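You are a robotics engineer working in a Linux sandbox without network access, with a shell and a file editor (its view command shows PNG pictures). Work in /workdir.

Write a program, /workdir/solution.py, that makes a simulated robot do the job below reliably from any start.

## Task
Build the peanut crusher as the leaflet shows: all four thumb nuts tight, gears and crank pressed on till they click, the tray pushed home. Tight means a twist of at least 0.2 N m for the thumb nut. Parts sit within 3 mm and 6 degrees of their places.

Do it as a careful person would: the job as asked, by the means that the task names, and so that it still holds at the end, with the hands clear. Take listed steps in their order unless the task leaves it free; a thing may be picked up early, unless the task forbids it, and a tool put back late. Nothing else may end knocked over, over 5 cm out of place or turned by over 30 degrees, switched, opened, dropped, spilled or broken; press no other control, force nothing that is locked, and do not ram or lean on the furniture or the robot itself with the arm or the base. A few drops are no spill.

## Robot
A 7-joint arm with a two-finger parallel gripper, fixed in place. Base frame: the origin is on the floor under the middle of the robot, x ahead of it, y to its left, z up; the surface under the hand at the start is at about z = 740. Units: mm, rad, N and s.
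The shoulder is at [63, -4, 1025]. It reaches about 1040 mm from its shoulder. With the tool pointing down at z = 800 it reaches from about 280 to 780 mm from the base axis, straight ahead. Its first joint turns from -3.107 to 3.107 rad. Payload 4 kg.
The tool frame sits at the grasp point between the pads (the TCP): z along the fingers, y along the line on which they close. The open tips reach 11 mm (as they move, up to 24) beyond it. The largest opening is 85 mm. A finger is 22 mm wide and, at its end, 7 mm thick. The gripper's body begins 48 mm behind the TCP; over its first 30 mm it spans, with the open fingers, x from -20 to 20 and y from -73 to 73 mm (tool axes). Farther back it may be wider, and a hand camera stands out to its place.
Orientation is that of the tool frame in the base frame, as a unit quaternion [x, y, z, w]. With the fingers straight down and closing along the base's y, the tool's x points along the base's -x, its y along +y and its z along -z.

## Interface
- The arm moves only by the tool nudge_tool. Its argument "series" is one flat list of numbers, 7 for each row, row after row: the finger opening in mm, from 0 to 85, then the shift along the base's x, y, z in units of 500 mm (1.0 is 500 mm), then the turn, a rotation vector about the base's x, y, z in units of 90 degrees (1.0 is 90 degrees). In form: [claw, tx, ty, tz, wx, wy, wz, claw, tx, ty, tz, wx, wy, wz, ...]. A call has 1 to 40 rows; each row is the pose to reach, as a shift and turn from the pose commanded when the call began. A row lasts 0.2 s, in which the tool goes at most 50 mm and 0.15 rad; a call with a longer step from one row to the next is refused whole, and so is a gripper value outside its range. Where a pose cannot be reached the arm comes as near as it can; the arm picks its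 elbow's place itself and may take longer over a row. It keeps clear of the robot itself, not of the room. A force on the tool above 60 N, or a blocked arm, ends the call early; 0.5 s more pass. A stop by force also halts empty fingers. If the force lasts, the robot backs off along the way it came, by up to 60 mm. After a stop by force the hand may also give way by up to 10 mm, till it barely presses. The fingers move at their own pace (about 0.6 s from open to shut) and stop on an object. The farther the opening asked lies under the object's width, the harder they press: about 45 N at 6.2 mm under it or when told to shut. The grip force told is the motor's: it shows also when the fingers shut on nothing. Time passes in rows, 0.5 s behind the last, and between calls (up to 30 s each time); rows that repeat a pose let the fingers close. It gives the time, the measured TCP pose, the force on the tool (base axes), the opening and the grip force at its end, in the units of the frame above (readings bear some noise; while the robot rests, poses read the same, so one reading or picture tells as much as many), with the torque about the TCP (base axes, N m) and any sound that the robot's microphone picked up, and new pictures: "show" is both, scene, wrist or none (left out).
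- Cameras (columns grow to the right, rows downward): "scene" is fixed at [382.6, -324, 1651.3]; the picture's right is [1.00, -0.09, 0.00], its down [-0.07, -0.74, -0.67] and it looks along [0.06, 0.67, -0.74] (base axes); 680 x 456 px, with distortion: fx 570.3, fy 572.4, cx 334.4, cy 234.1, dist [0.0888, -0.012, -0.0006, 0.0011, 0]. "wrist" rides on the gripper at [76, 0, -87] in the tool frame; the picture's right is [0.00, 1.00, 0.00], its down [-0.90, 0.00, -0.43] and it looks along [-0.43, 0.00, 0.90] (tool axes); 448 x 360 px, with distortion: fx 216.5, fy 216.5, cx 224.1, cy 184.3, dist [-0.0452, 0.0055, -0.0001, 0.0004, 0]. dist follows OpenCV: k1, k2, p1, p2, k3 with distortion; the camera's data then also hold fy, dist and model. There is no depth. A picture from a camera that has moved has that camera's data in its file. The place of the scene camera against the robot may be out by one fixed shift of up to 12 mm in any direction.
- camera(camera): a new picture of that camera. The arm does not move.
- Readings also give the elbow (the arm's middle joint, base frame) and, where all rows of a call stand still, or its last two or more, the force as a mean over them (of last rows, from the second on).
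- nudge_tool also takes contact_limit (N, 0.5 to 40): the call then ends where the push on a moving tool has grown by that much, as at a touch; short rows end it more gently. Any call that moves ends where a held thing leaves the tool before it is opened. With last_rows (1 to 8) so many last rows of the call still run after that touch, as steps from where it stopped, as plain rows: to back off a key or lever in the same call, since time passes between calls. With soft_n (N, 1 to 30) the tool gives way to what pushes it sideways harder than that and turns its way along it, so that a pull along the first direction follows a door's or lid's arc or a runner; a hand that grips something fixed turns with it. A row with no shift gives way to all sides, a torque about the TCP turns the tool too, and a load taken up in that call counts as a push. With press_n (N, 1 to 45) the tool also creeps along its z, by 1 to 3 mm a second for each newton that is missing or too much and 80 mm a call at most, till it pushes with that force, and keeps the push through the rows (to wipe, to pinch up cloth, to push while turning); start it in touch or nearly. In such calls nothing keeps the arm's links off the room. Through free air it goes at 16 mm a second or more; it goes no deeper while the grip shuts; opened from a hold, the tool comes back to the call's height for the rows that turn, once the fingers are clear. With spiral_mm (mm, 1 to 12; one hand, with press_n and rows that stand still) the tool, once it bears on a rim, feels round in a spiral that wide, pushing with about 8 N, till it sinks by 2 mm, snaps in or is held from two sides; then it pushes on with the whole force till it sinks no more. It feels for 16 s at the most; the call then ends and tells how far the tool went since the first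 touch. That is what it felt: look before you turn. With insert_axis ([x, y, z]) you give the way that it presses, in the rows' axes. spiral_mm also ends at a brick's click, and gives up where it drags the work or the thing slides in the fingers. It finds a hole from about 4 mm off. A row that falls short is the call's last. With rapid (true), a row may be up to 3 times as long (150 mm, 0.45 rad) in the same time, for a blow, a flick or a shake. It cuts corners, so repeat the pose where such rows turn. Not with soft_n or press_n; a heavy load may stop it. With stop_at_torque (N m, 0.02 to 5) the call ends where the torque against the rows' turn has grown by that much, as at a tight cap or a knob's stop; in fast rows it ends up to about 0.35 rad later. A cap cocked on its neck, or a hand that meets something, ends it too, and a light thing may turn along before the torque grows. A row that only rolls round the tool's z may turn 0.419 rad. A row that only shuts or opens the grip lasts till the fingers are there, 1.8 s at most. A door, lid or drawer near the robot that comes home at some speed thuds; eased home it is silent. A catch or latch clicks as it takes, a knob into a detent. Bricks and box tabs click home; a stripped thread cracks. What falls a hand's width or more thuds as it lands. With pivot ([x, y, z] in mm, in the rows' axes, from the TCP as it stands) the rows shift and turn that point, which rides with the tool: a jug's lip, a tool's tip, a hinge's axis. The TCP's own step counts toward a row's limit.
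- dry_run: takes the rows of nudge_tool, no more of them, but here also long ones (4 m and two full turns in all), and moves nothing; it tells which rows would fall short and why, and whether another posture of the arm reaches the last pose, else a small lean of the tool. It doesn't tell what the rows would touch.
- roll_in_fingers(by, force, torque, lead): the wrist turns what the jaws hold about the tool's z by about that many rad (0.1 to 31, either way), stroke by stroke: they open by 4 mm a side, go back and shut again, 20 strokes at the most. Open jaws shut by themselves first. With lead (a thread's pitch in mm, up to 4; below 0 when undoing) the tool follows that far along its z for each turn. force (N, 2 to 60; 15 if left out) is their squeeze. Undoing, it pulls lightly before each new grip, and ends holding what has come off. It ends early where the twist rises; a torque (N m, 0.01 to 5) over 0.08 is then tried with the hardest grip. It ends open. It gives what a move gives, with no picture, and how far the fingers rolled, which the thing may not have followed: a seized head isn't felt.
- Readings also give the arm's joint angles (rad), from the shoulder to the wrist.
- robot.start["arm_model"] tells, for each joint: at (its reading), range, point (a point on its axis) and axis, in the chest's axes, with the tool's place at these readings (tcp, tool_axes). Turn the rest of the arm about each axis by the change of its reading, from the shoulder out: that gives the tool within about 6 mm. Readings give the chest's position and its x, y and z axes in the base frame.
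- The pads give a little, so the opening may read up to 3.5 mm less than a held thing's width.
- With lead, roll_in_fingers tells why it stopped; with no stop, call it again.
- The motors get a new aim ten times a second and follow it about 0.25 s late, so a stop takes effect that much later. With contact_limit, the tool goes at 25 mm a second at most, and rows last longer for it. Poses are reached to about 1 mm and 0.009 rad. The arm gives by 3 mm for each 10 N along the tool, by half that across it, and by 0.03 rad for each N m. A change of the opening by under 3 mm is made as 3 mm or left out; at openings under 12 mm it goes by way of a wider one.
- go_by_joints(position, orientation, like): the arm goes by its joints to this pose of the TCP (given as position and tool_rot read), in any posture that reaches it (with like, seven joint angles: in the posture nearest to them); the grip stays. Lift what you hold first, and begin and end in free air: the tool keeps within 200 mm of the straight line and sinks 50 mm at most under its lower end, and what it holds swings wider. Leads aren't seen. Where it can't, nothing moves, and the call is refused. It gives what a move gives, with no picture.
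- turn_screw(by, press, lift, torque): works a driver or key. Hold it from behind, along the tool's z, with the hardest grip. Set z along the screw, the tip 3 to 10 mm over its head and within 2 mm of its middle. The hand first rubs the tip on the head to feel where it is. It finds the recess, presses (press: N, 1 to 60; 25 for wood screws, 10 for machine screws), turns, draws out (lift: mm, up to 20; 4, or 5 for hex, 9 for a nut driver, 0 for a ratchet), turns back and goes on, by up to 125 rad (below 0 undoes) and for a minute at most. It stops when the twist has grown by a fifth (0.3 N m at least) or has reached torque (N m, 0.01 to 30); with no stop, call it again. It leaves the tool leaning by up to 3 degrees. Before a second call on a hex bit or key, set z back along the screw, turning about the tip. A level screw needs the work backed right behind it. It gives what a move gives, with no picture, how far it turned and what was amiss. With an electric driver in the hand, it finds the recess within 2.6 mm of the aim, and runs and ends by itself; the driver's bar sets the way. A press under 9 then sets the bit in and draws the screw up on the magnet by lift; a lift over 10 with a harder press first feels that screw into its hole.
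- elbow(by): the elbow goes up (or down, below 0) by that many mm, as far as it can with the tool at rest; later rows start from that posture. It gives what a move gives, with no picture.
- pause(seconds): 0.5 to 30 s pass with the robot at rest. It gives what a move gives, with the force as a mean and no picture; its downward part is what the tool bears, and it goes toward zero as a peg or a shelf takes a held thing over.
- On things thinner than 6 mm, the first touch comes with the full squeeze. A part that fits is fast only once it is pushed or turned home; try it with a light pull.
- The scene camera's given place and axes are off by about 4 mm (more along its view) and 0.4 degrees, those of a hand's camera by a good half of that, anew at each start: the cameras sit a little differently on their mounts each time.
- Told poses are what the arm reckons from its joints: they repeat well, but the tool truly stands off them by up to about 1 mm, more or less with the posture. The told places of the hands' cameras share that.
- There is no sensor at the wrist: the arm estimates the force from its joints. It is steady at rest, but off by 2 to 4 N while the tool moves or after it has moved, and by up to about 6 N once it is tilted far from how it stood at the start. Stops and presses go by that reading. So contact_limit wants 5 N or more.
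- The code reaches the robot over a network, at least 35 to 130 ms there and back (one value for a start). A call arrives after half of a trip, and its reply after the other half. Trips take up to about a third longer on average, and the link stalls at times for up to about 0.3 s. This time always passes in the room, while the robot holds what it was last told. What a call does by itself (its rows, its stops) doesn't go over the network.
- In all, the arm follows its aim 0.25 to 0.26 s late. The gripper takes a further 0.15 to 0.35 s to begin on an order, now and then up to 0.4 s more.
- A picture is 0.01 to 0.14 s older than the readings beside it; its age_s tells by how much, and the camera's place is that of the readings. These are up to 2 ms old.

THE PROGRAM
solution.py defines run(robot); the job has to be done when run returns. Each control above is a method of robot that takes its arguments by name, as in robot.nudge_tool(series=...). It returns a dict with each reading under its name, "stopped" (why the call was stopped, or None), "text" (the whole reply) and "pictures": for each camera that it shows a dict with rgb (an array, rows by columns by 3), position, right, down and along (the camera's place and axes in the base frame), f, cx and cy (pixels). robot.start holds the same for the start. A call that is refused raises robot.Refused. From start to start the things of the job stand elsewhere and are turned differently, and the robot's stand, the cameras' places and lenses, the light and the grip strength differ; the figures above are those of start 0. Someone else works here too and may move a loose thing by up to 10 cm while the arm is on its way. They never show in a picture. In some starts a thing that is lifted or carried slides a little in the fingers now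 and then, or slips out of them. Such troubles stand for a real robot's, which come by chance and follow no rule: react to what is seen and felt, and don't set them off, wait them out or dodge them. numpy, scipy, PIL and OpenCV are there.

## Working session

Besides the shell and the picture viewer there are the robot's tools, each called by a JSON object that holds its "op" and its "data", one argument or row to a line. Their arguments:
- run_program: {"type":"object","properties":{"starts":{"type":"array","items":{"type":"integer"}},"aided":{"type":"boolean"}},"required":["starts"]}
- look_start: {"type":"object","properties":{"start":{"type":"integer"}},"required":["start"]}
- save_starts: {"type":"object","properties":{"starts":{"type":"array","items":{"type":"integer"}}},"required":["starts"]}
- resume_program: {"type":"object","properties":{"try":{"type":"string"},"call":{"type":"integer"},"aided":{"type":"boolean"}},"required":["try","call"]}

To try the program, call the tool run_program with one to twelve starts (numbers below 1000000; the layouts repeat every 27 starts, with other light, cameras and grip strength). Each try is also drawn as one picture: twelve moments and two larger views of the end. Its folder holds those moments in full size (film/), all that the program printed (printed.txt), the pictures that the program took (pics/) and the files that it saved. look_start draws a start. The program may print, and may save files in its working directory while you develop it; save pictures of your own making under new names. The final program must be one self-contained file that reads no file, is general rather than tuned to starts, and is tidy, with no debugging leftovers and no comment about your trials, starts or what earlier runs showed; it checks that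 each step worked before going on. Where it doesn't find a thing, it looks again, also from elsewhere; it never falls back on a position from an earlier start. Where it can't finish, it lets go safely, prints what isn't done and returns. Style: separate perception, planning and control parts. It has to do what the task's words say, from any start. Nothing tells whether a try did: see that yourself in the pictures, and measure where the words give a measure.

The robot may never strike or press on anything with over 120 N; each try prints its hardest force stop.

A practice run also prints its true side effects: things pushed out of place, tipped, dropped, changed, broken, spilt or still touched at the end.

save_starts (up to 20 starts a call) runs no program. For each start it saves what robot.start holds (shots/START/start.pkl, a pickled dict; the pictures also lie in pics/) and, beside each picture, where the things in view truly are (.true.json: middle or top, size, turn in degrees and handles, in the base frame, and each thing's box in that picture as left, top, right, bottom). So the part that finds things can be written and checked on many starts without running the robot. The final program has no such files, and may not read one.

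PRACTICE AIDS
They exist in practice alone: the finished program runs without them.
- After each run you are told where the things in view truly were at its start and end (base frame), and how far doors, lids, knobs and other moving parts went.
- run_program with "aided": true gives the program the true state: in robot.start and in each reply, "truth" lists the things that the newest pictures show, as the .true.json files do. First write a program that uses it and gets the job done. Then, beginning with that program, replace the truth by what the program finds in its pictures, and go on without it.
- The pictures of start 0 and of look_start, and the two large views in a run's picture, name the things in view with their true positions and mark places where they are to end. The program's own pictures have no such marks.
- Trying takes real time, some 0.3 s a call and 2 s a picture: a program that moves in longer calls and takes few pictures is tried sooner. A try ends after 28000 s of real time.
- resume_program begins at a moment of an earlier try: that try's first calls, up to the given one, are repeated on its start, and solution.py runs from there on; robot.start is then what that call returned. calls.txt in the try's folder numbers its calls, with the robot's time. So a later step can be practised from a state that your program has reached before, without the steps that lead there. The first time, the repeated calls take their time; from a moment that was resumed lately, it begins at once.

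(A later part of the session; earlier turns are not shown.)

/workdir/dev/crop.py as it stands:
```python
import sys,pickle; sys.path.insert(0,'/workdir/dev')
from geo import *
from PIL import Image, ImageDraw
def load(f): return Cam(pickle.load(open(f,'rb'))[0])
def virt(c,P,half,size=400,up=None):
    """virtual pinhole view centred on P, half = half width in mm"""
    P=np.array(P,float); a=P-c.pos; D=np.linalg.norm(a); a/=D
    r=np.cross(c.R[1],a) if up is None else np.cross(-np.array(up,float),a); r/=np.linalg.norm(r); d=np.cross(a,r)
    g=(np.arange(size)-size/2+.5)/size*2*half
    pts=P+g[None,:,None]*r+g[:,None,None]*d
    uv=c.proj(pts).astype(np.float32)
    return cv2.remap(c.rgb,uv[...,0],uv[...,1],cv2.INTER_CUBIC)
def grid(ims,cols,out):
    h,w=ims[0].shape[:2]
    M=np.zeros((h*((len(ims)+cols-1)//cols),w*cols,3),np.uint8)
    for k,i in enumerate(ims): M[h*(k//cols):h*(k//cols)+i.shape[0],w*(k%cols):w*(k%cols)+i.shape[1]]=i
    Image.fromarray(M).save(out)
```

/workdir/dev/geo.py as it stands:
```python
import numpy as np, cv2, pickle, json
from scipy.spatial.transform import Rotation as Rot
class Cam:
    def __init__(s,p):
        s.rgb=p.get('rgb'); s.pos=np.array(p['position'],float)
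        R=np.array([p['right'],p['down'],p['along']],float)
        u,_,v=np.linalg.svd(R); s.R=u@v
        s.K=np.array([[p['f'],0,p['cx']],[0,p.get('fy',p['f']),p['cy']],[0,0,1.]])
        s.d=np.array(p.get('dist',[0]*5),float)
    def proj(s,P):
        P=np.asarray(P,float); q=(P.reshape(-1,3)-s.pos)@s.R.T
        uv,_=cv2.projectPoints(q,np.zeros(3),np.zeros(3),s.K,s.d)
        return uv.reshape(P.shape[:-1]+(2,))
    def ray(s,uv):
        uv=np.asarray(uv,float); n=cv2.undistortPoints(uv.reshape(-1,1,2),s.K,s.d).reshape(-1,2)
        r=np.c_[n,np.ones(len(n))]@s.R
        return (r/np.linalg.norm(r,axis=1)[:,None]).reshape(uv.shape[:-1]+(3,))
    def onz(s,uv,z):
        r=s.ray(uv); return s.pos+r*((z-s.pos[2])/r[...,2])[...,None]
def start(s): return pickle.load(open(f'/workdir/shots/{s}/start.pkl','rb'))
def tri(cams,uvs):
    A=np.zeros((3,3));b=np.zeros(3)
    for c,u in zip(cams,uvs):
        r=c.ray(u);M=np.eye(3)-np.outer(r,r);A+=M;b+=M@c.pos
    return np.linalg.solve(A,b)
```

View /tmp/a.png

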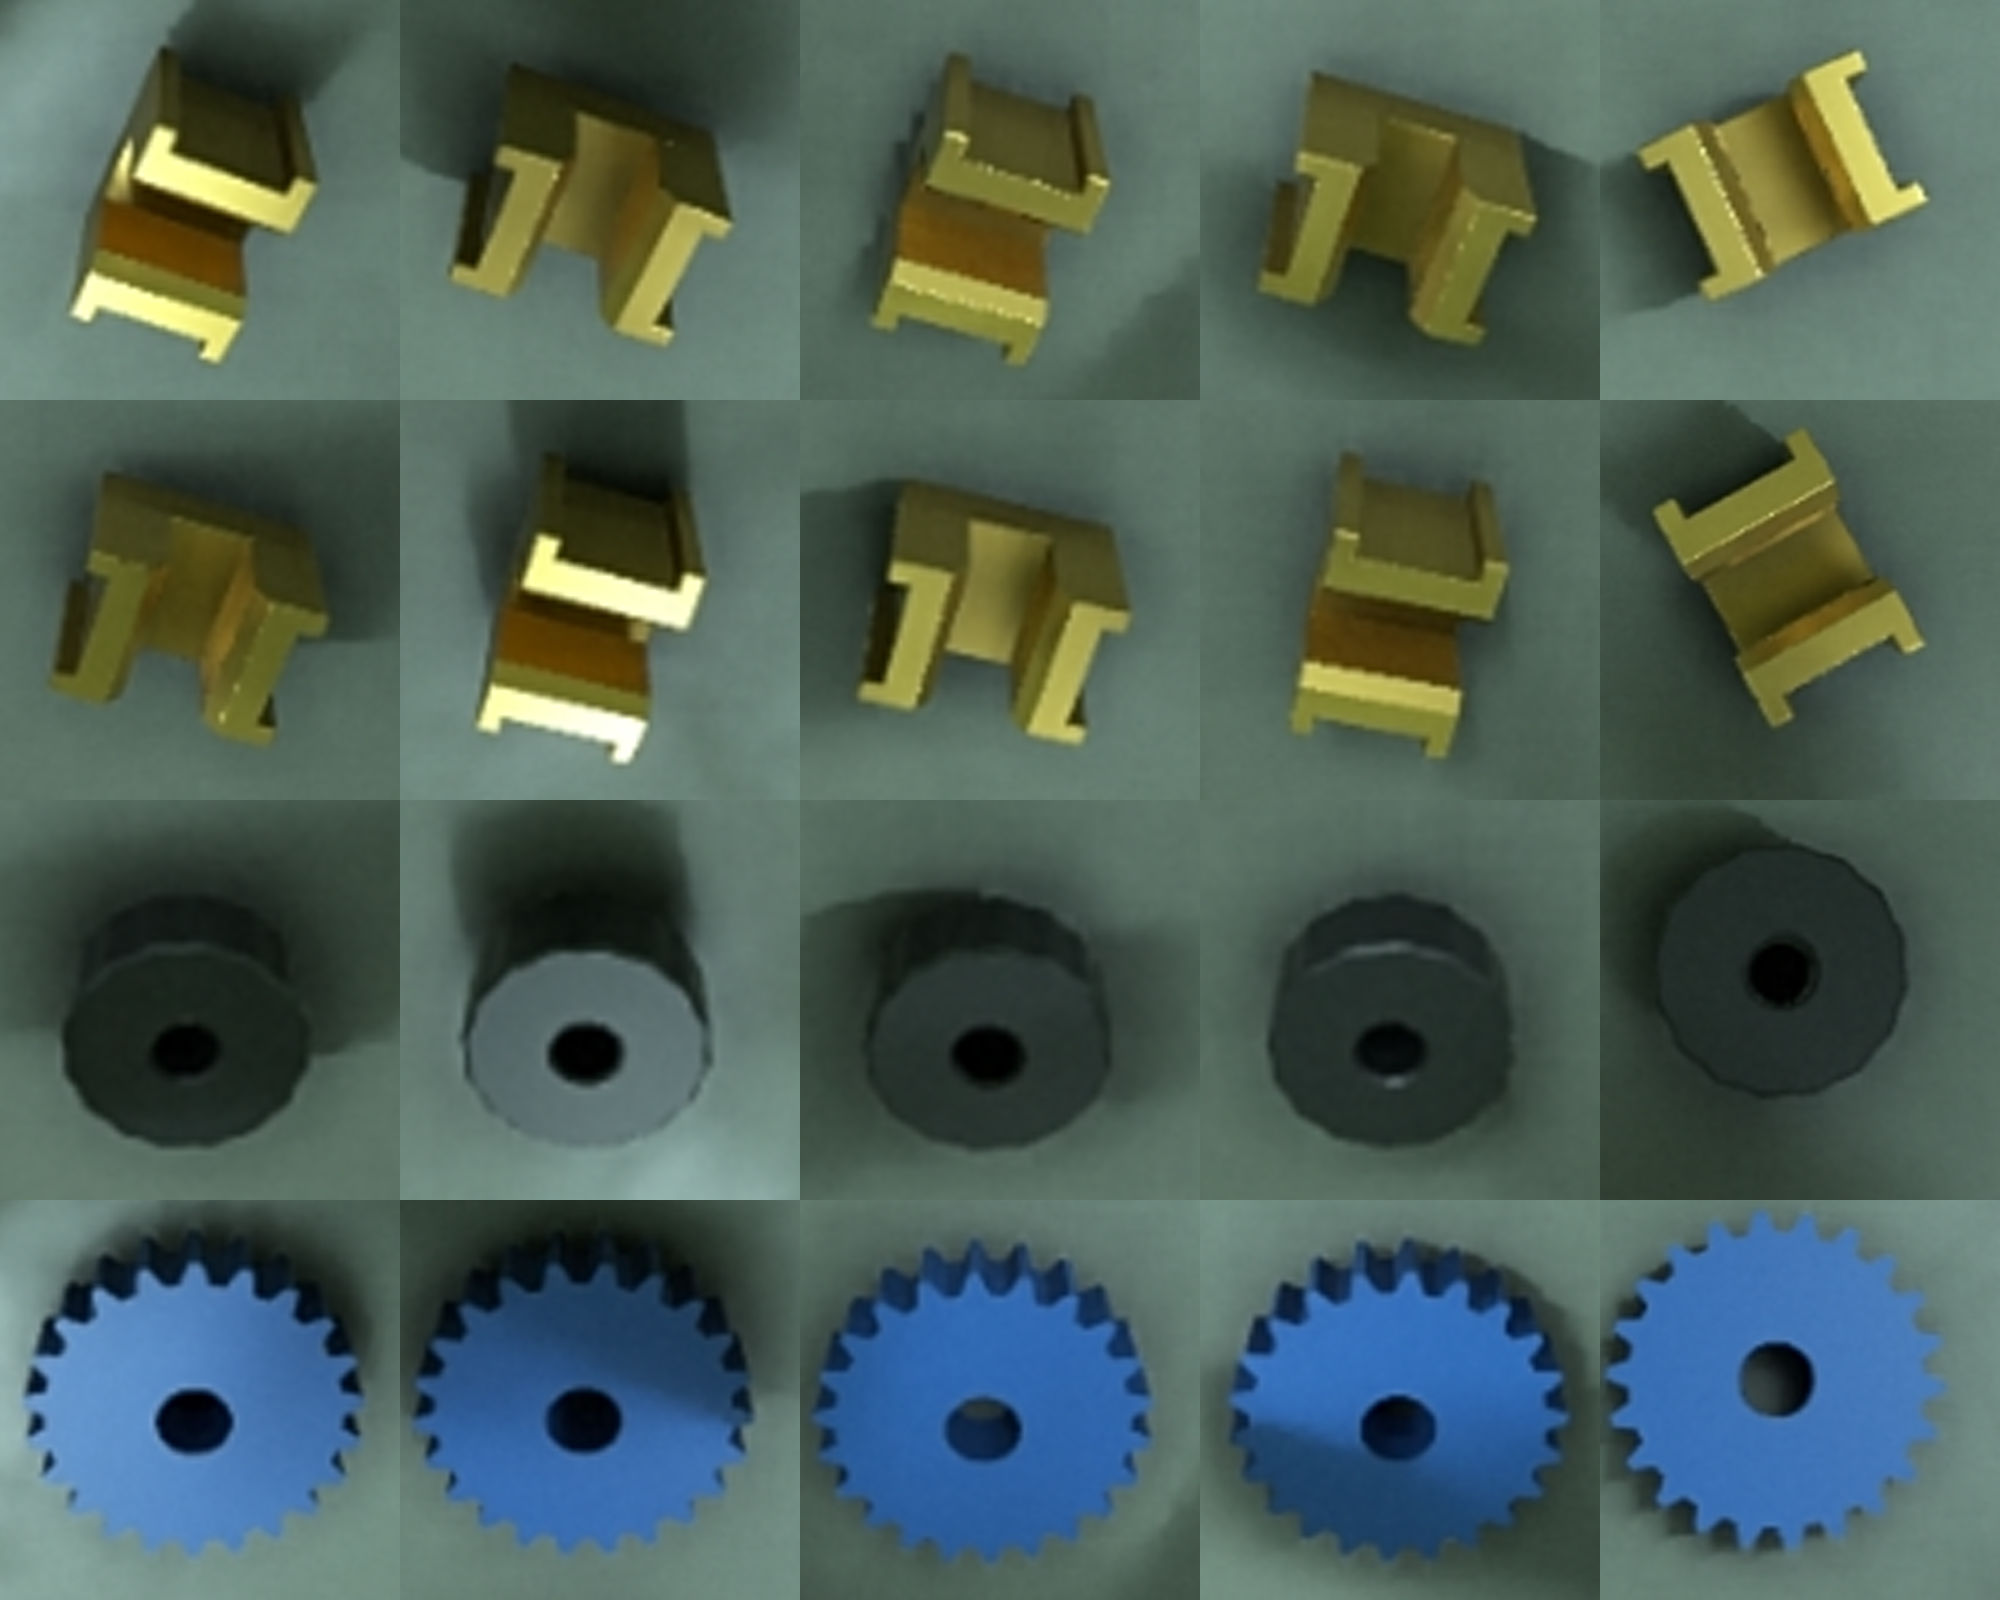

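View /tmp/b.png

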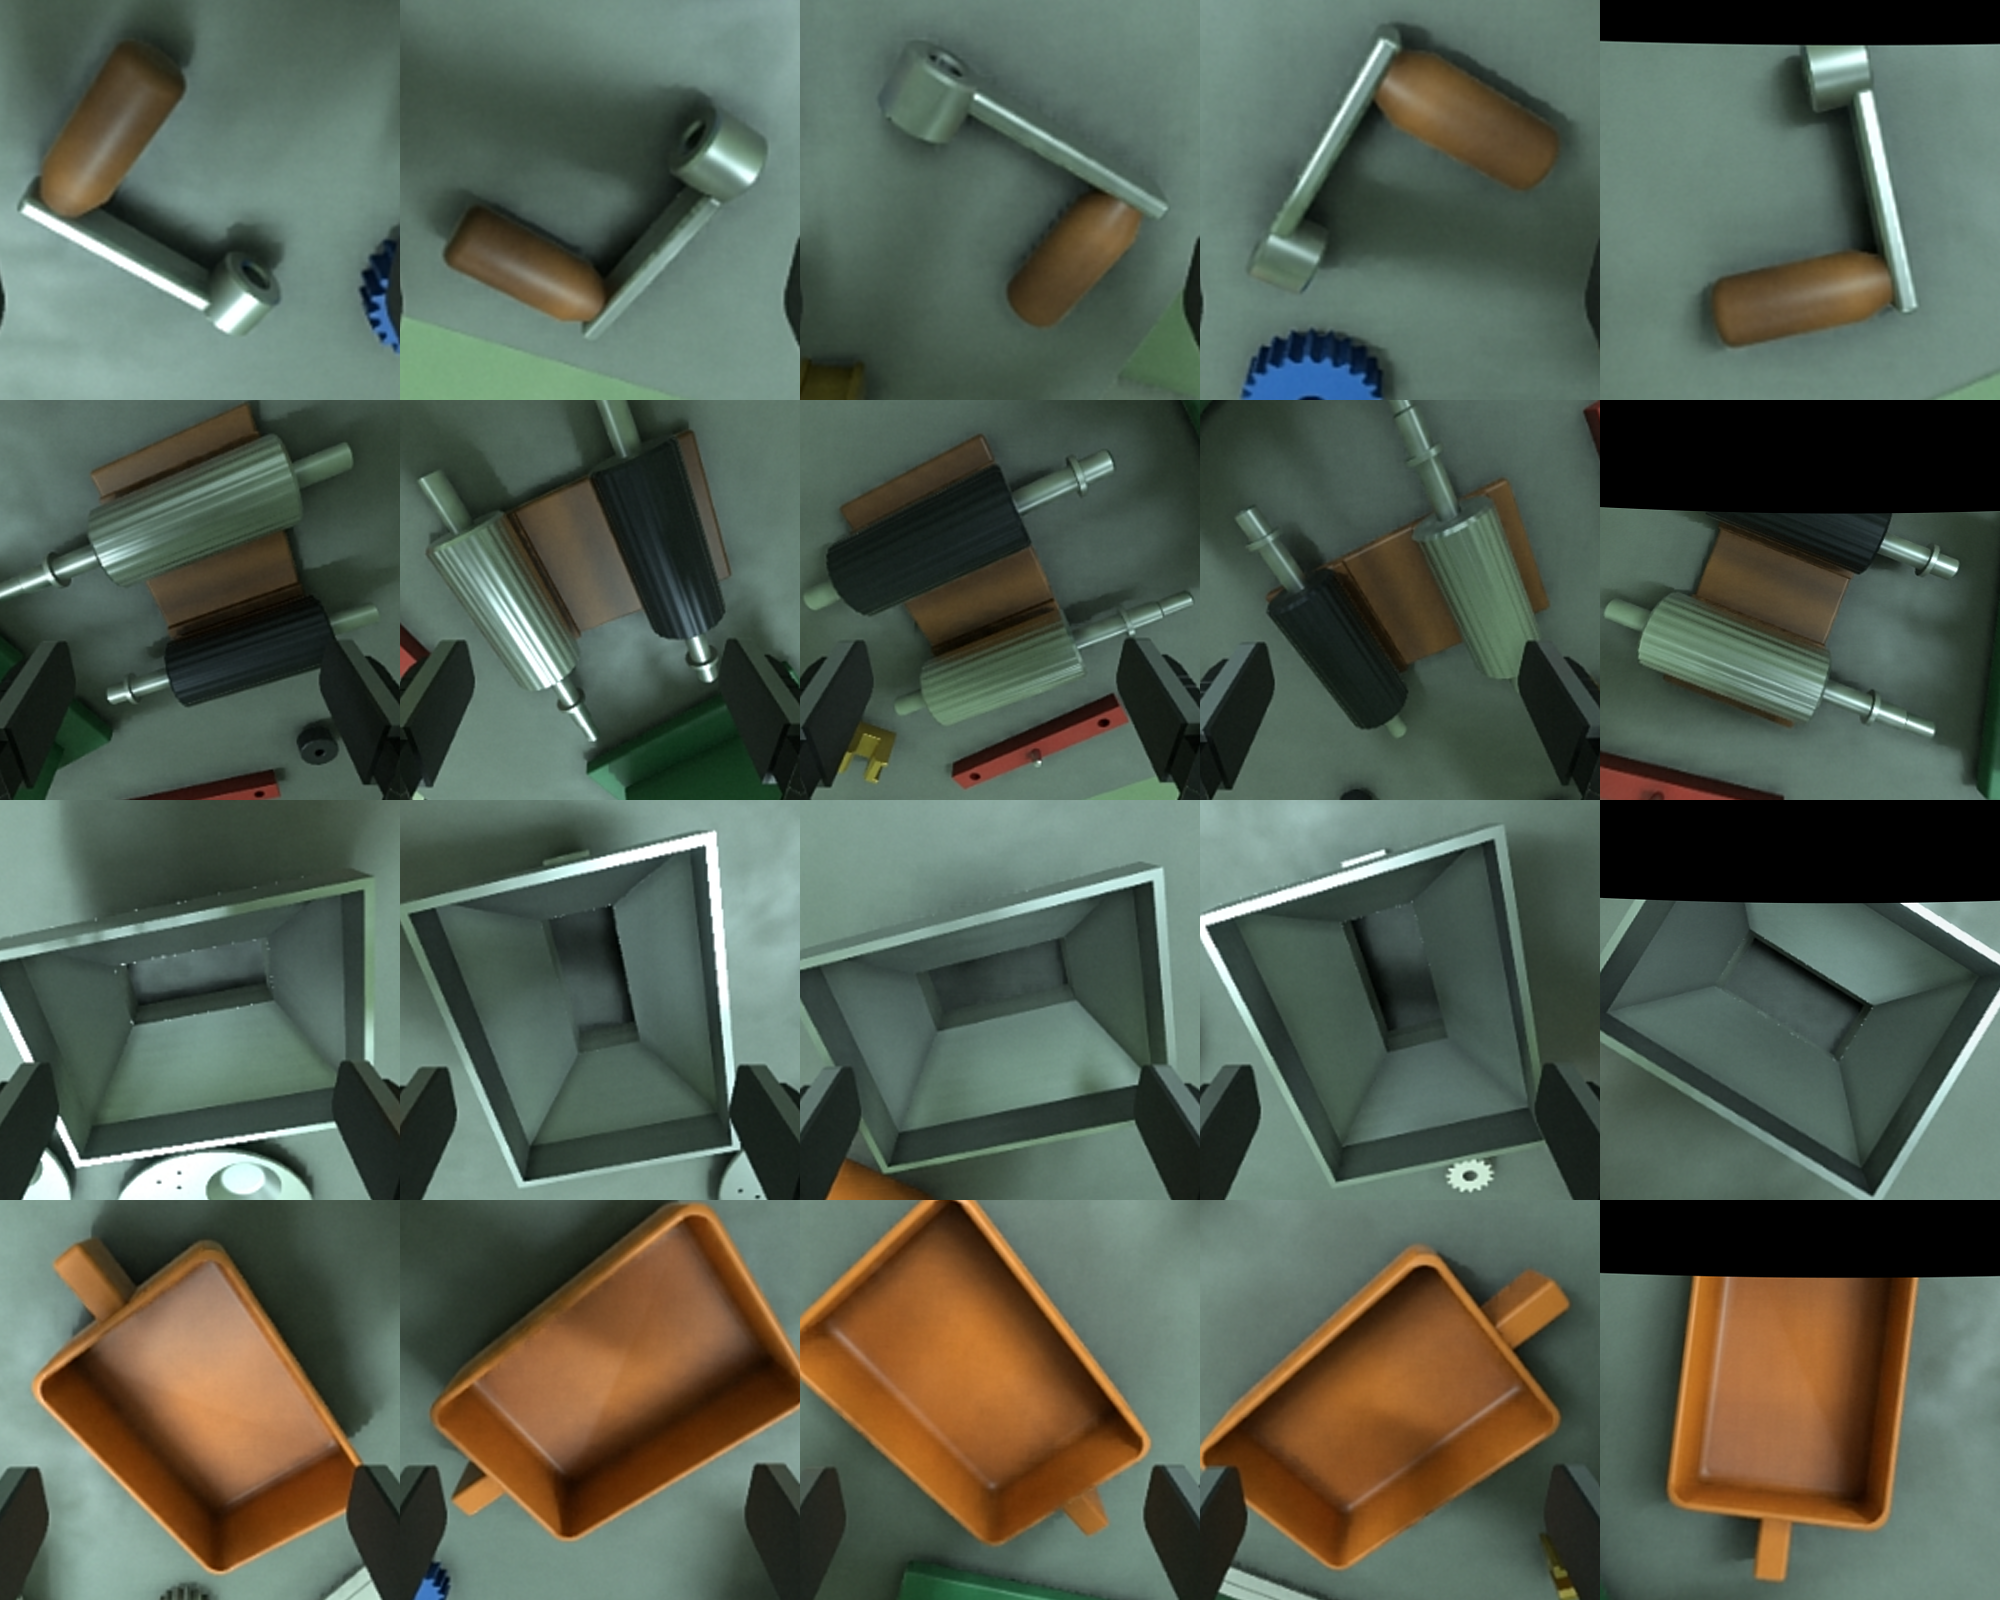

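```bash
cd /workdir/dev; cat >> crop.py <<'E'
def Rz(a): return Rot.from_rotvec([0,0,a]).as_matrix()
def ortho(c,O,ex,ey,xr,yr,ppm=5,step=10,gamma=0.75):
    """plane O+x*ex+y*ey, y up"""
    xs=np.arange(xr[0],xr[1],1/ppm)+.5/ppm; ys=np.arange(yr[1],yr[0],-1/ppm)-.5/ppm
    pts=np.array(O,float)+xs[None,:,None]*np.array(ex)+ys[:,None,None]*np.array(ey)
    uv=c.proj(pts).astype(np.float32)
    im=cv2.remap(c.rgb,uv[...,0],uv[...,1],cv2.INTER_CUBIC)
    im=(255*(im/255.)**gamma).astype(np.uint8); ov=im.copy()
    for x in np.arange(np.ceil(xr[0]/step)*step,xr[1],step):
        u=int((x-xr[0])*ppm); cv2.line(ov,(u,0),(u,len(ys)),(255,0,255),1); cv2.putText(im,'%d'%x,(u+1,10),0,.35,(255,255,0))
    for y in np.arange(np.ceil(yr[0]/step)*step,yr[1],step):
        v=int((yr[1]-y)*ppm); cv2.line(ov,(0,v),(len(xs),v),(255,0,255),1); cv2.putText(im,'%d'%y,(1,v-1),0,.35,(255,255,0))
    return cv2.addWeighted(im,.75,ov,.25,0)
E
python3 -c "
from crop import *
R='../runs/005_start0/'
F=Rz(np.radians(-34.7)); O=np.array([484,393,740.]); ex,ey,ez=F.T
ims=[ortho(load(R+'frame5.pkl'),O+ez*z,ex,ey,(-100,100),(-80,80)) for z in (8,111)]
ims+=[ortho(load(R+'frame5.pkl'),O+ex*-44,ey,ez,(-100,100),(-10,150)),ortho(load(R+'frame1.pkl'),O+ex*44,ey,ez,(-100,100),(-10,150))]
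grid(ims,2,'/tmp/a.png')
"
```

```text
(no output)
```

View /tmp/a.png

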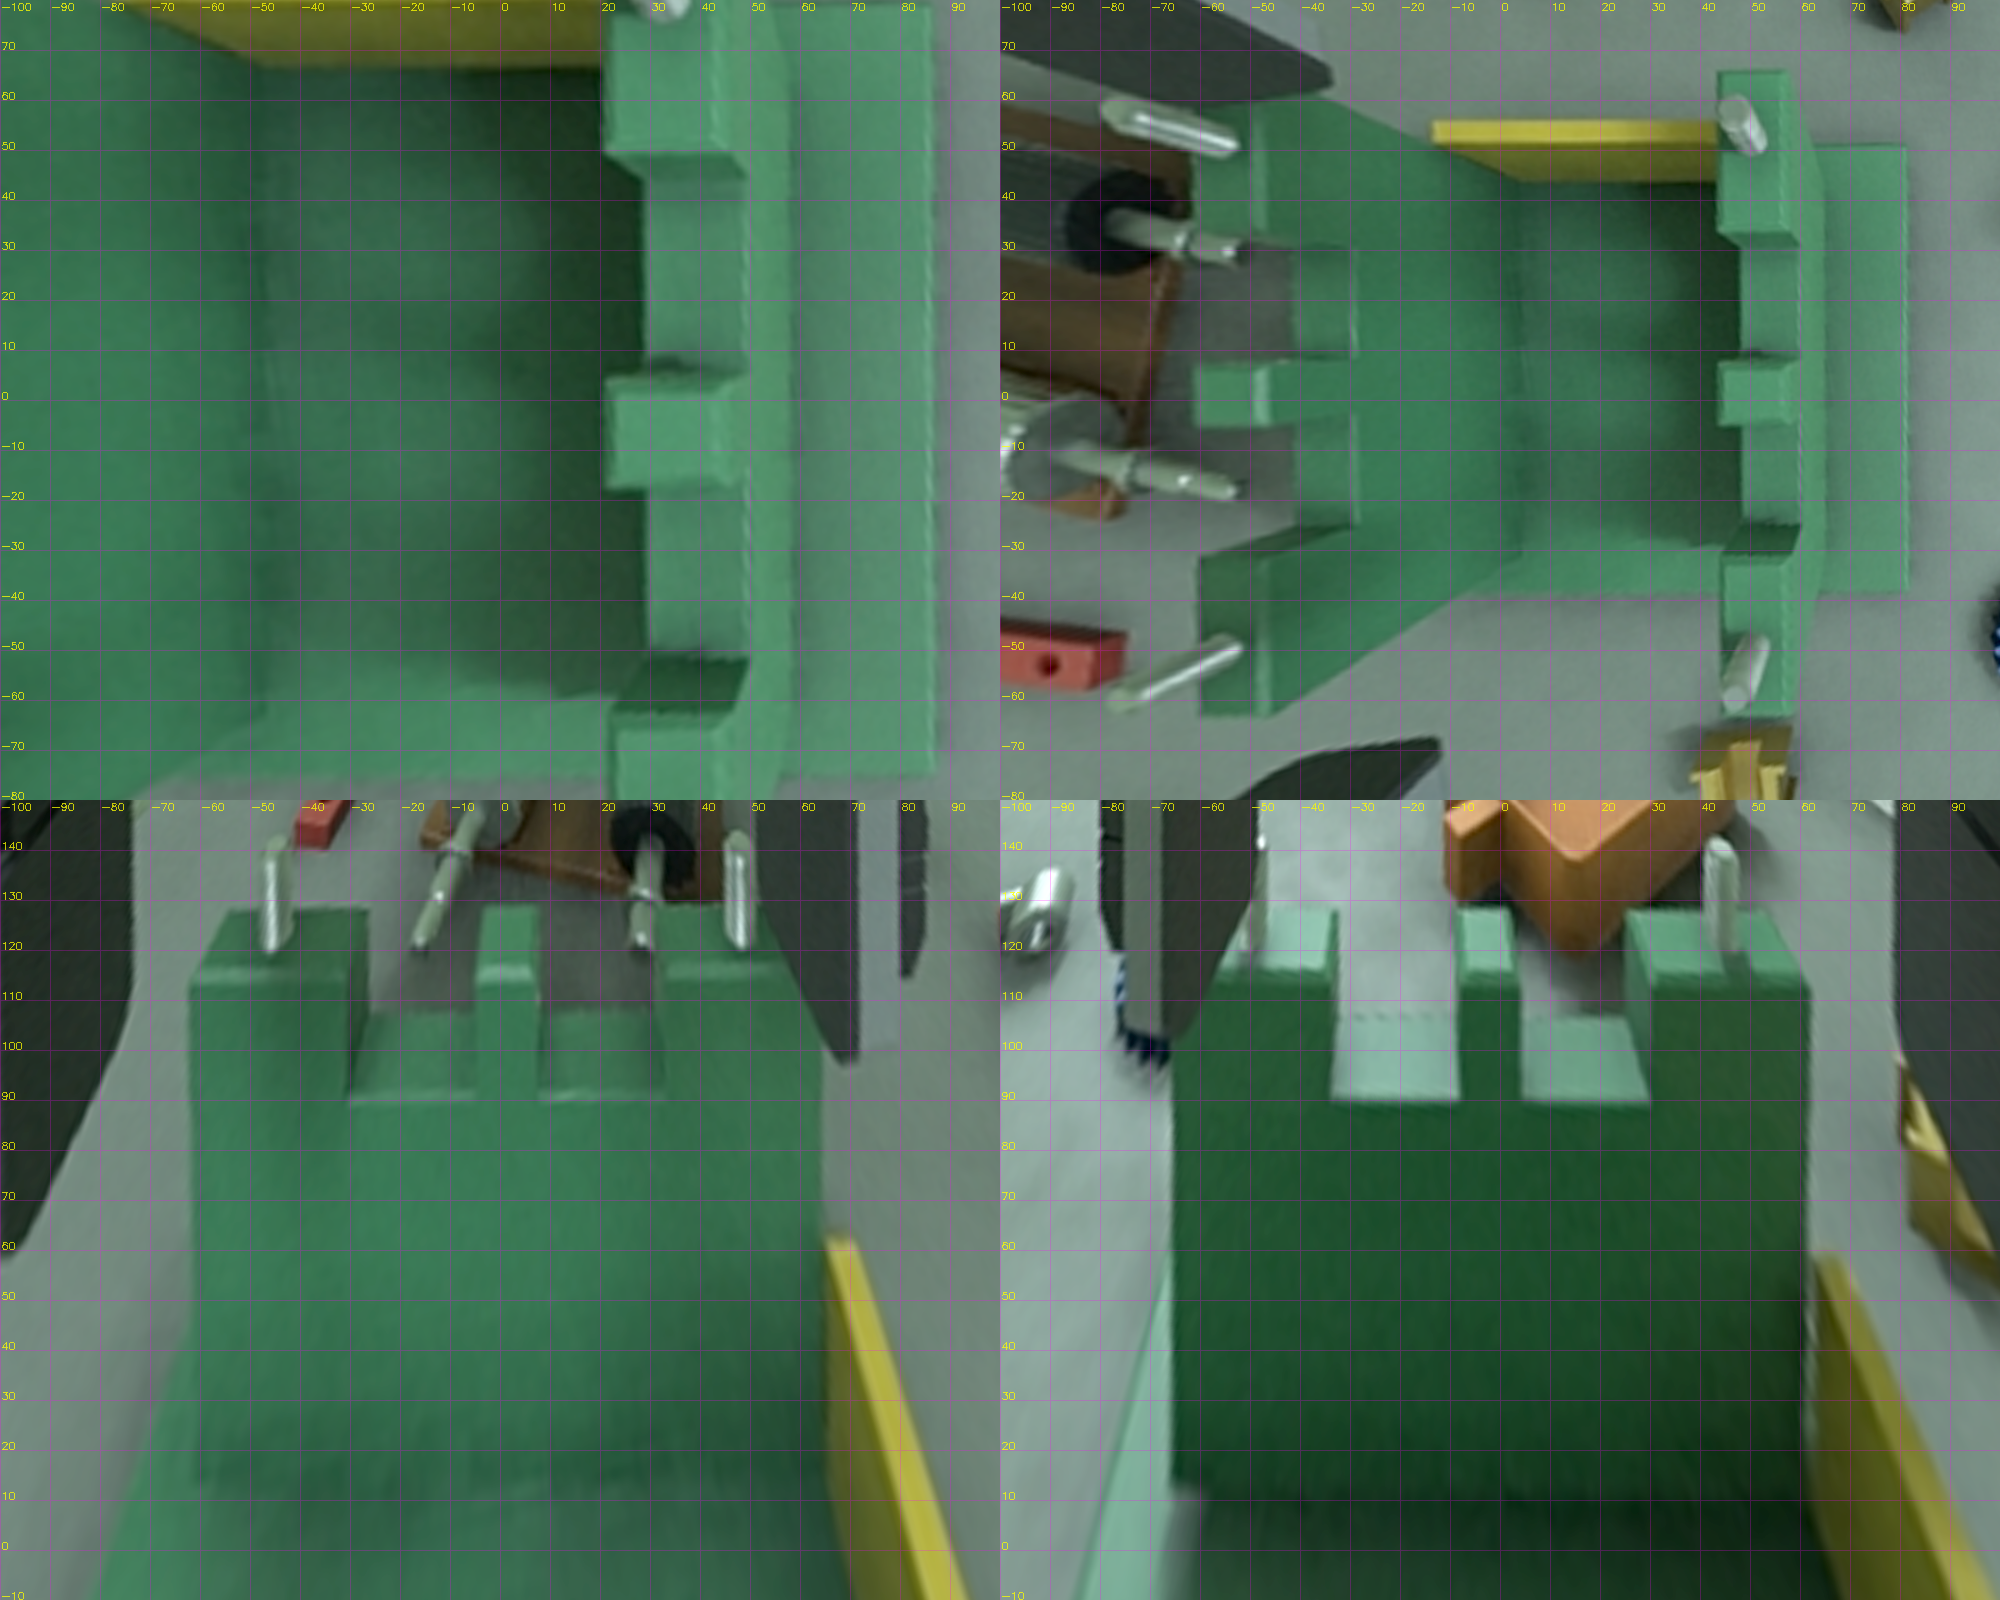

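```bash
cd /workdir/dev; cat > fit0.py <<'E'
"""measuring tool: parametric edge model + hand-eye bundle"""
import numpy as np, cv2, pickle
from scipy.spatial.transform import Rotation as Rot
from PIL import Image
from geo import Cam
import copy
def rv(v): return Rot.from_rotvec(v).as_matrix()
class V(Cam):
    def __init__(s,f):
        d=pickle.load(open(f,'rb')); Cam.__init__(s,d[0]); s.pos0=s.pos.copy(); s.R0=s.R.copy()
        s.tp=np.array(d[1]); s.tR=Rot.from_quat(d[2]).as_matrix(); s.f=s.rgb.astype(np.float32)
    def set(s,he,e=np.zeros(6)):
        s.pos=s.pos0+s.R0.T@he[:3]+e[:3]; s.R=rv(he[3:]/200)@s.R0@rv(e[3:]/200); return s
    def proj(s,P):
        P=np.asarray(P,float);q=(P-s.pos)@s.R.T; x=q[...,0]/q[...,2];y=q[...,1]/q[...,2];r=x*x+y*y;k=s.d
        g=1+k[0]*r+k[1]*r*r
        return np.stack([s.K[0,0]*(x*g+2*k[2]*x*y+k[3]*(r+2*x*x))+s.K[0,2],s.K[1,1]*(y*g+2*k[3]*x*y+k[2]*(r+2*y*y))+s.K[1,2]],-1)
class M:
    def __init__(s,eye): s.P=[];s.T=[];s.S=[];s.eye=eye
    def line(s,a,b,n=4):
        a=np.array(a,float);b=np.array(b,float);t=((np.arange(n)+.5)/n*.8+.1)[:,None]; s.P.append(a+(b-a)*t); s.T.append(np.tile((b-a)/np.linalg.norm(b-a),(n,1)))
    def loop(s,pts,n=4):
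        for i in range(len(pts)): s.line(pts[i],pts[(i+1)%len(pts)],n)
    def solid(s,lo,hi): s.S.append((np.minimum(lo,hi),np.maximum(lo,hi)))
    def prism(s,prof,ax,a,b,n=4,m=4):
        f=lambda p,w: np.insert(np.array(p,float),ax,w)
        s.loop([f(p,a) for p in prof],n); s.loop([f(p,b) for p in prof],n)
        for p in prof: s.line(f(p,a),f(p,b),m)
    def box(s,lo,hi,n=4):
        s.prism([(lo[0],lo[1]),(hi[0],lo[1]),(hi[0],hi[1]),(lo[0],hi[1])],2,lo[2],hi[2],n,2); s.solid(np.array(lo,float),np.array(hi,float))
    def circle(s,c,ax,r,n=16):
        u,v=np.delete(np.eye(3),ax,0); t=np.arange(n)[:,None]*2*np.pi/n
        s.P.append(c+r*(np.cos(t)*u+np.sin(t)*v)); s.T.append(-np.sin(t)*u+np.cos(t)*v)
    def cyl(s,c,ax,r,a,b,n=4,caps=(1,1),nc=16):
        e=np.eye(3)[ax]; c=np.insert(np.array(c,float),ax,0); d=s.eye-c; d[ax]=0; D=np.linalg.norm(d); d/=D; w=np.cross(e,d)
        k=min(r/D,.99)
        for sg in(1,-1):
            o=c+r*(k*d+sg*np.sqrt(1-k*k)*w); s.line(o+e*a,o+e*b,n)
        for cp,z in zip(caps,(a,b)):
            if cp: s.circle(c+e*z,ax,r,nc)
        for q1,q2 in ((.92,.38),(.38,.92),(.7,.7)):
            h=np.insert(np.array([r*q1,r*q2]),ax,0); s.solid(c-h+e*a,c+h+e*b)
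    def done(s): s.P=np.vstack(s.P);s.T=np.vstack(s.T); return s
    def vis(s):
        d=s.eye-s.P; ok=np.ones(len(d),bool); d=np.where(abs(d)<1e-9,1e-9,d)
        for lo,hi in s.S:
            t1=(lo+.15-s.P)/d;t2=(hi-.15-s.P)/d; a=np.minimum(t1,t2).max(1);b=np.maximum(t1,t2).min(1); ok&=~((a<b)&(b>0)&(a<1))
        return ok
def search(v,uv,n,L):
    s=np.arange(-L-1,L+1.01,.25); t=np.stack([-n[:,1],n[:,0]],1); pr=0
    for o in(-1,0,1):
        g=(uv[:,None]+s[None,:,None]*n[:,None]+o*t[:,None]).astype(np.float32)
        pr=pr+cv2.remap(v.f,g[...,0],g[...,1],cv2.INTER_CUBIC)/3
    g=np.linalg.norm(pr[:,4:]-pr[:,:-4],axis=2); s=s[2:-2]
    pk=np.zeros_like(g); pk[:,1:-1]=np.where((g[:,1:-1]>=g[:,:-2])&(g[:,1:-1]>g[:,2:]),g[:,1:-1],0)
    i=(pk*np.exp(-.5*(s/(L*.6))**2)).argmax(1).clip(1,len(s)-2); r=np.arange(len(i)); a,b,c=g[r,i-1],g[r,i],g[r,i+1]
    return s[i]+.25*np.clip(.5*(a-c)/np.minimum(a-2*b+c,-1e-6),-1,1),pk[r,i]
def fingermask(uv):
    u=abs(uv[:,0]-224);v=uv[:,1]
    return (v>335)|((u>70)&(v>212))|(u>218)|(v<5)
def bundle(jobs,par,fixed=(),he=None,Ls=(5,4,3,2.5,2,2,1.5,1.5),freehe=True,sv=.3,thr=6):
    """jobs: (view, modelfn, posename); par: dict; pose params name_x,_y,_z,_yaw,(_rx,_ry)"""
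    he=np.zeros(6) if he is None else he.copy(); names=[k for k in par if k not in fixed]; E=np.zeros((len(jobs),6))
    def ev(j,par,he,e,vis=False):
        v,fn,pn=jobs[j]; v.set(he,e); R=rv([0,0,np.radians(par[pn+'_yaw'])])@rv(np.radians([par.get(pn+'_rx',0),par.get(pn+'_ry',0),0])); O=np.array([par[pn+'_x'],par[pn+'_y'],par[pn+'_z']])
        m=M(R.T@(v.pos-O)); fn(m,par); m.done(); P=m.P@R.T+O; uv=v.proj(P)
        if not vis: return uv
        t=v.proj(P+m.T@R.T*.1)-uv; ln=np.linalg.norm(t,axis=1); t/=ln[:,None]+1e-9
        return uv,np.stack([-t[:,1],t[:,0]],1),m.vis()&~fingermask(uv)&((P-v.pos)@v.R[2]>20)&(ln>.03)
    for L in Ls:
        N=len(names)+6+6*len(jobs); H=np.zeros((N,N)); b=np.zeros(N); out=[]
        for j,(v,fn,pn) in enumerate(jobs):
            uv,n,ok=ev(j,par,he,E[j],True); d=np.zeros(len(uv));g=d.copy(); d[ok],g[ok]=search(v,uv[ok],n[ok],L)
            w=ok*(g>thr)*np.minimum(g/25,1)/(1+(d/(L*.3))**2)**2/.5**2; J=np.zeros((len(uv),N))
            for i,k in enumerate(names):
                if k.split('_')[0]!=pn and k.split('_')[-1] in('x','y','z','yaw','rx','ry'): continue
                p=dict(par);p[k]+=.01; J[:,i]=((ev(j,p,he,E[j])-uv)*n).sum(1)/.01
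            for i in range(6):
                dd=np.eye(6)[i]*.01
                if freehe: J[:,len(names)+i]=((ev(j,par,he+dd,E[j])-uv)*n).sum(1)/.01
                J[:,len(names)+6+6*j+i]=((ev(j,par,he,E[j]+dd)-uv)*n).sum(1)/.01
            J[~ok]=0; H+=J.T@(J*w[:,None]); b+=J.T@(w*d); out.append((uv,n,ok,d,g)); v.set(he,E[j])
        pr=np.r_[np.full(len(names),.3),np.full(6,1/9),np.tile([1/sv**2]*3+[1/(sv*.5)**2]*3,len(jobs))]; x0=np.r_[np.zeros(len(names)),he*freehe,E.ravel()]
        x=np.linalg.solve(H+np.diag(pr),b-pr*x0)
        for i,k in enumerate(names): par[k]+=x[i]
        he+=x[len(names):len(names)+6]; E+=x[len(names)+6:].reshape(-1,6)
    sd=np.sqrt(np.diag(np.linalg.inv(H+np.diag(pr))))
    print(' '.join(f'{k}={par[k]:.2f}({sd[i]:.2f})' for i,k in enumerate(names))); print('he',he.round(2),sd[len(names):len(names)+6].round(2)); print('E rms',E.std(0).round(2),'med |d|',[round(float(np.median(abs(o[3][o[2]&(o[4]>thr)]))),2) for o in out])
    return par,he,out
def draw(jobs,out,fn,cols=3,size=600):
    ims=[]
    for (v,_,_),(uv,n,ok,d,g) in zip(jobs,out):
        lo=uv[ok].min(0)-6;hi=uv[ok].max(0)+6;c=(lo+hi)/2;sc=size/max(hi-lo)
        im=cv2.warpAffine(v.rgb,np.array([[sc,0,size/2-sc*c[0]],[0,sc,size/2-sc*c[1]]]),(size,size),flags=cv2.INTER_CUBIC)
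        for p in uv[ok]: cv2.circle(im,tuple(((p-c)*sc*16+size*8).astype(int)),20,(255,0,255),-1,cv2.LINE_AA,4)
        ims.append(im)
    from crop import grid; grid(ims,cols,fn)
E
cat > m_frame.py <<'E'
from fit0 import *
R='../runs/005_start0/'
def frame(m,p):
    m.box([-p['bx'],-p['by'],0],[p['bx'],p['by'],p['bh']],10)
    W,H,F,a,b=p['wy'],p['H'],p['F'],p['s0'],p['s1']
    prof=[(-W,p['bh']),(W,p['bh']),(W,H),(b,H),(b,F),(a,F),(a,H),(-a,H),(-a,F),(-b,F),(-b,H),(-W,H)]
    for s in(1,-1):
        x0,x1=s*p['wi'],s*p['wo']; m.prism(prof,0,x0,x1,5,3)
        m.solid(np.array([x0,-W,0]),np.array([x1,W,F]))
        for y0,y1 in((-W,-b),(-a,a),(b,W)): m.solid(np.array([x0,y0,0]),np.array([x1,y1,H]))
        for t in(1,-1): m.cyl((s*p['sx'],t*p['sy']),2,p['sr'],H,p['sh'],4,(0,1),8)
    m.box([-p['yx'],p['y0'],p['bh']],[p['yx'],p['y1'],p['yh']],6)
def block(m,p):
    a,b,c,d,H=p['kx'],p['ky'],p['kxi'],p['kyi'],p['kH']; u,uc,uz,cz=p['ku'],p['kuc'],p['kuz'],p['kcz']
    for s in(1,-1):
        m.loop([(-a,s*uc,H),(-a,s*b,H),(-c,s*b,H),(-c,s*d,H),(c,s*d,H),(c,s*b,H),(a,s*b,H),(a,s*uc,H)],4)
        m.line((-a,s*u,cz),(a,s*u,cz));m.line((-a,s*u,uz),(a,s*u,uz)); m.line((-c,s*d,0),(c,s*d,0))
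        m.solid(np.array([-a,s*u,0]),np.array([a,s*d,cz]));m.solid(np.array([-a,s*uc,0]),np.array([a,s*d,H]))
        m.line((s*a,-b,0),(s*a,b,0),6);m.line((s*a,-u,uz),(s*a,u,uz))
        for t in(1,-1):
            m.solid(np.array([t*c,s*d-s,0]),np.array([t*a,s*b,H])); m.line((t*a,s*b,0),(t*a,s*b,H),5); m.line((t*c,s*b,0),(t*c,s*b,H),5); m.line((t*a,s*u,uz),(t*a,s*u,cz))
    m.solid(np.array([-a,-d,0]),np.array([a,d,uz]))
if __name__=='__main__':
    par=dict(f_x=484,f_y=393,f_z=740,f_yaw=-34.7,bx=85,by=75,bh=10,wy=63,H=113,F=90,s0=6,s1=30.5,wi=43.5,wo=57.5,sx=50.5,sy=48,sr=3,sh=131,yx=43,y0=63,y1=68,yh=58)
    jobs=[(V(R+f'frame{k}.pkl'),frame,'f') for k in (0,1,2,3,4,5,6,7,'top')]
    par,he,out=bundle(jobs,par,fixed=['f_z'],Ls=(7,6,5,4,3,2.5,2,2,1.5,1.5))
    draw(jobs[:6],out,'/tmp/a.png'); np.save('he0.npy',he)
E
time python3 m_frame.py
```

```text
f_x=483.44(0.11) f_y=393.13(0.11) f_yaw=-34.74(0.26) bx=85.06(0.37) by=74.75(0.32) bh=13.43(0.88) wy=62.59(0.26) H=112.92(0.80) F=89.96(0.79) s0=6.03(0.04) s1=31.43(0.13) wi=43.62(0.18) wo=57.57(0.24) sx=50.29(0.21) sy=47.85(0.20) sr=2.36(0.03) sh=132.72(0.81) yx=43.31(0.20) y0=62.87(0.27) y1=68.70(0.30) yh=61.21(0.81)
he [ 0.93  0.57  3.15  0.26 -0.84 -1.27] [0.32 0.38 1.   0.14 0.4  0.81]
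E rms [0.17 0.16 0.15 0.03 0.03 0.05] med |d| [0.19, 0.2, 0.19, 0.19, 0.17, 0.18, 0.2, 0.21, 0.43]
real	0m10.341s
user	0m19.207s
sys	0m0.071s
```

View /tmp/a.png

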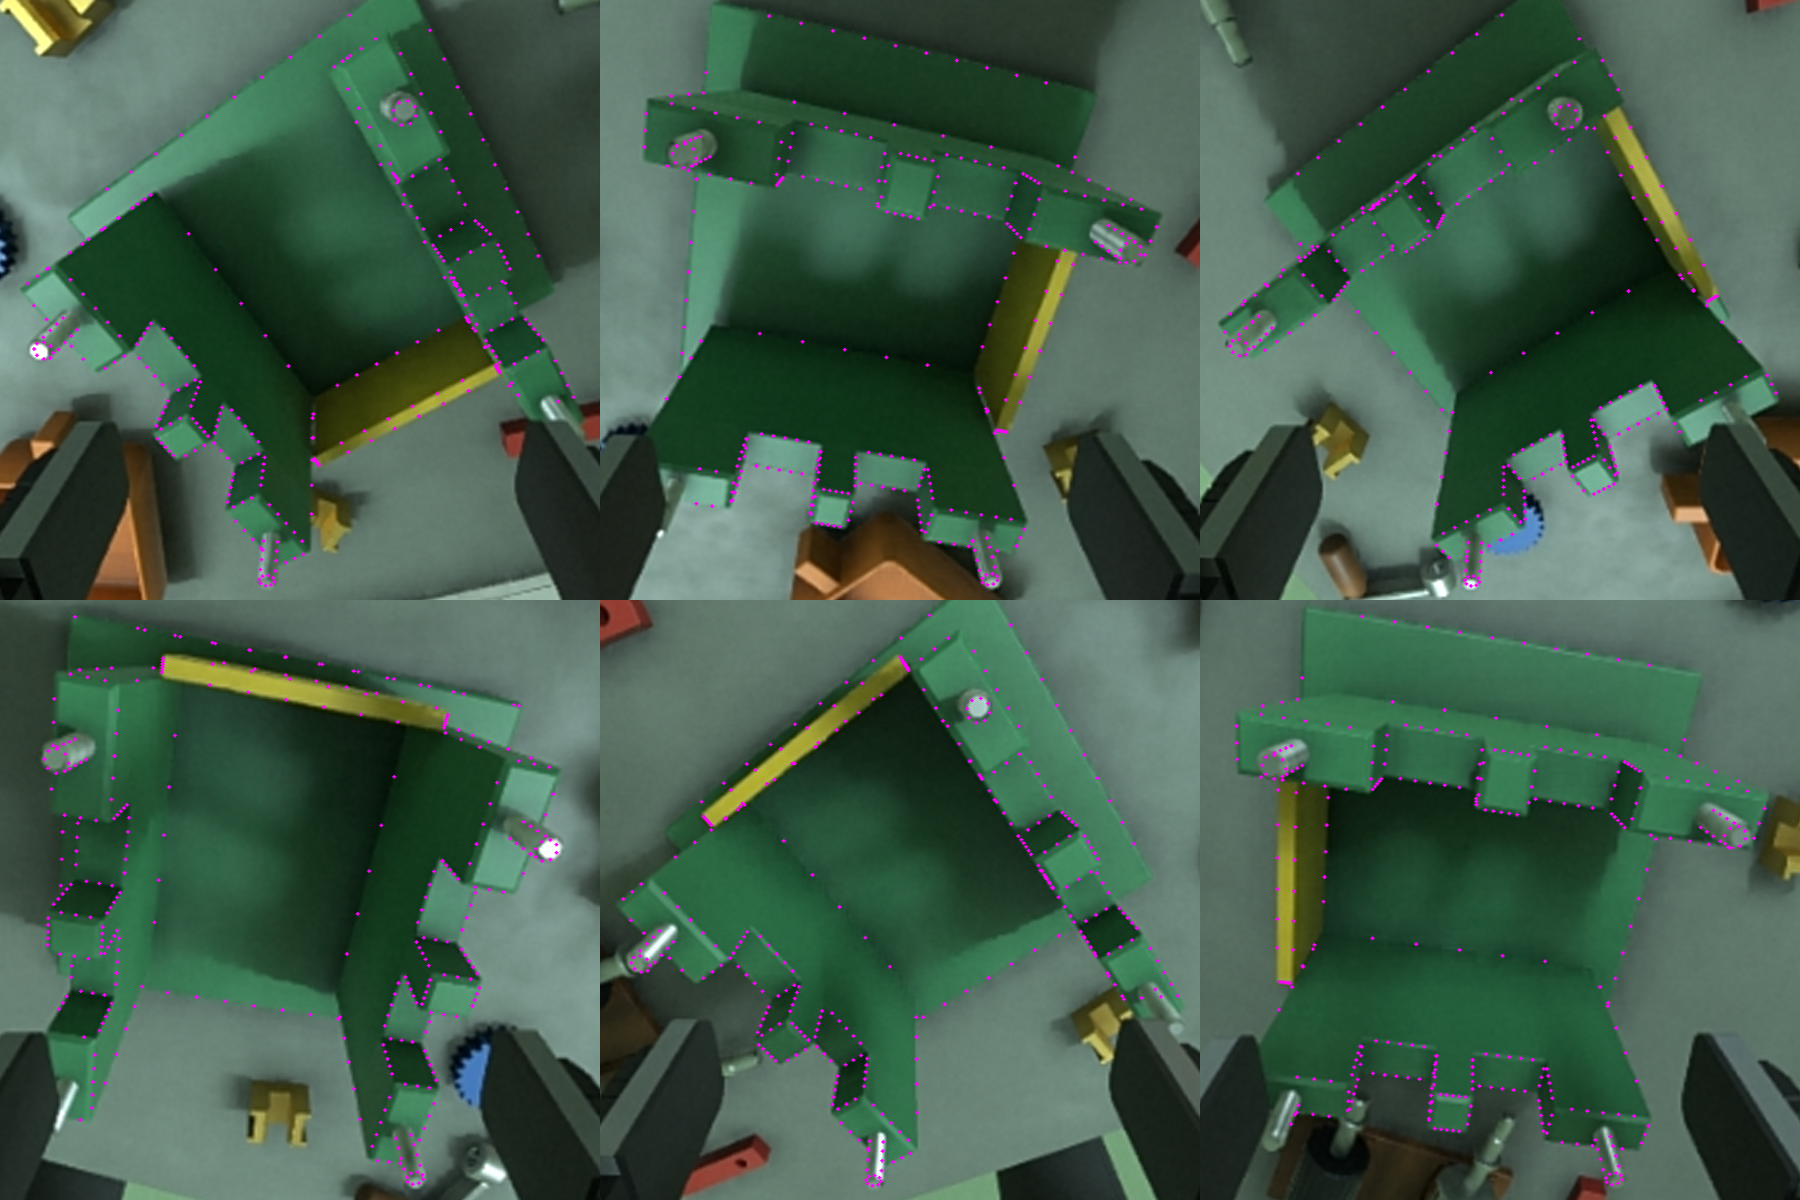

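```bash
cd /workdir/dev; cat > m2.py <<'E'
from m_frame import *
from crop import ortho,grid
par=dict(f_x=483.4,f_y=393.1,f_z=740,f_yaw=-34.7,bx=85,by=75,bh=12,wy=63,H=111,F=88,s0=6,s1=31.4,wi=43.5,wo=57.5,sx=50.5,sy=48,sr=2.6,sh=131,yx=43,y0=63,y1=68,yh=60)
jobs=[(V(R+f'frame{k}.pkl'),frame,'f') for k in (0,1,2,3,4,5,6,7)]
par,he,out=bundle(jobs,par,fixed=['f_z','sh','bx','by'],he=np.array([.9,1.2,1.6,0,0,0]),Ls=(3,2.5,2,2,1.5,1.5))
np.save('he0.npy',he)
par=dict(a_x=431,a_y=264,a_z=740,a_yaw=-120,b_x=93,b_y=558,b_z=740,b_yaw=-154,kx=10.5,ky=15,kxi=7.5,kyi=12,kH=24,ku=5.5,kuc=7.5,kuz=8,kcz=20)
jobs=[(V(R+f'block{k}.pkl'),block,'a') for k in (0,1,2,3,'top')]+[(V(R+f'block2{k}.pkl'),block,'b') for k in (0,1,2,3,'top')]
par,he2,out=bundle(jobs,par,fixed=['a_z','b_z'],he=he,freehe=False,sv=.5,Ls=(4,3,2.5,2,2,1.5,1.5))
draw(jobs,out,'/tmp/a.png',5,380)
L=lambda n: V(R+n+'.pkl').set(he)
def fr(x,y,z,yaw): return (np.array([x,y,z],float),)+tuple(rv([0,0,np.radians(yaw)]).T)
O,ex,ey,ez=fr(310,492,765,-49); ims=[ortho(L('rollers0'),O,ex,ey,(-90,90),(-25,25),5.5,5),ortho(L('rollerstop'),O,ex,ey,(-90,90),(-25,25),5.5,5)]
O,ex,ey,ez=fr(358,545,765,-49); ims+=[ortho(L('rollers2'),O,ex,ey,(-90,90),(-25,25),5.5,5),ortho(L('rollerstop'),O,ex,ey,(-90,90),(-25,25),5.5,5)]
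O,ex,ey,ez=fr(228,460,750,-42); ims+=[ortho(L('bar0'),O,ex,ey,(-90,90),(-25,25),5.5,5),ortho(L('bar2'),O,ex,ey,(-90,90),(-25,25),5.5,5)]
grid(ims,2,'/tmp/b.png')
E
OMP_NUM_THREADS=1 OPENBLAS_NUM_THREADS=1 python3 m2.py
```

```text
f_x=483.43(0.11) f_y=393.11(0.11) f_yaw=-34.49(0.74) bh=14.83(0.30) wy=62.68(0.09) H=114.38(0.15) F=91.31(0.17) s0=6.04(0.04) s1=31.47(0.05) wi=43.65(0.06) wo=57.62(0.08) sx=50.59(0.09) sy=48.02(0.08) sr=2.69(0.03) yx=43.22(0.10) y0=62.92(0.09) y1=68.75(0.11) yh=62.70(0.23)
he [ 0.61  1.18  1.65  0.27 -1.18 -0.42] [0.96 0.17 0.25 0.15 1.11 2.32]
E rms [0.14 0.15 0.13 0.04 0.04 0.06] med |d| [0.23, 0.22, 0.2, 0.23, 0.2, 0.22, 0.19, 0.2]
a_x=430.89(0.24) a_y=264.38(0.24) a_yaw=-119.77(0.11) b_x=93.13(0.24) b_y=557.86(0.24) b_yaw=-154.02(0.11) kx=10.51(0.03) ky=15.13(0.04) kxi=7.81(0.03) kyi=12.25(0.05) kH=26.61(0.27) ku=5.54(0.05) kuc=7.53(0.05) kuz=11.08(0.36) kcz=14.19(0.75)
he [ 0.61  1.18  1.65  0.27 -1.18 -0.42] [3. 3. 3. 3. 3. 3.]
E rms [0.39 0.47 0.37 0.08 0.08 0.05] med |d| [0.14, 0.14, 0.3, 0.47, 0.14, 0.36, 0.23, 0.42, 0.25, 0.23]
```

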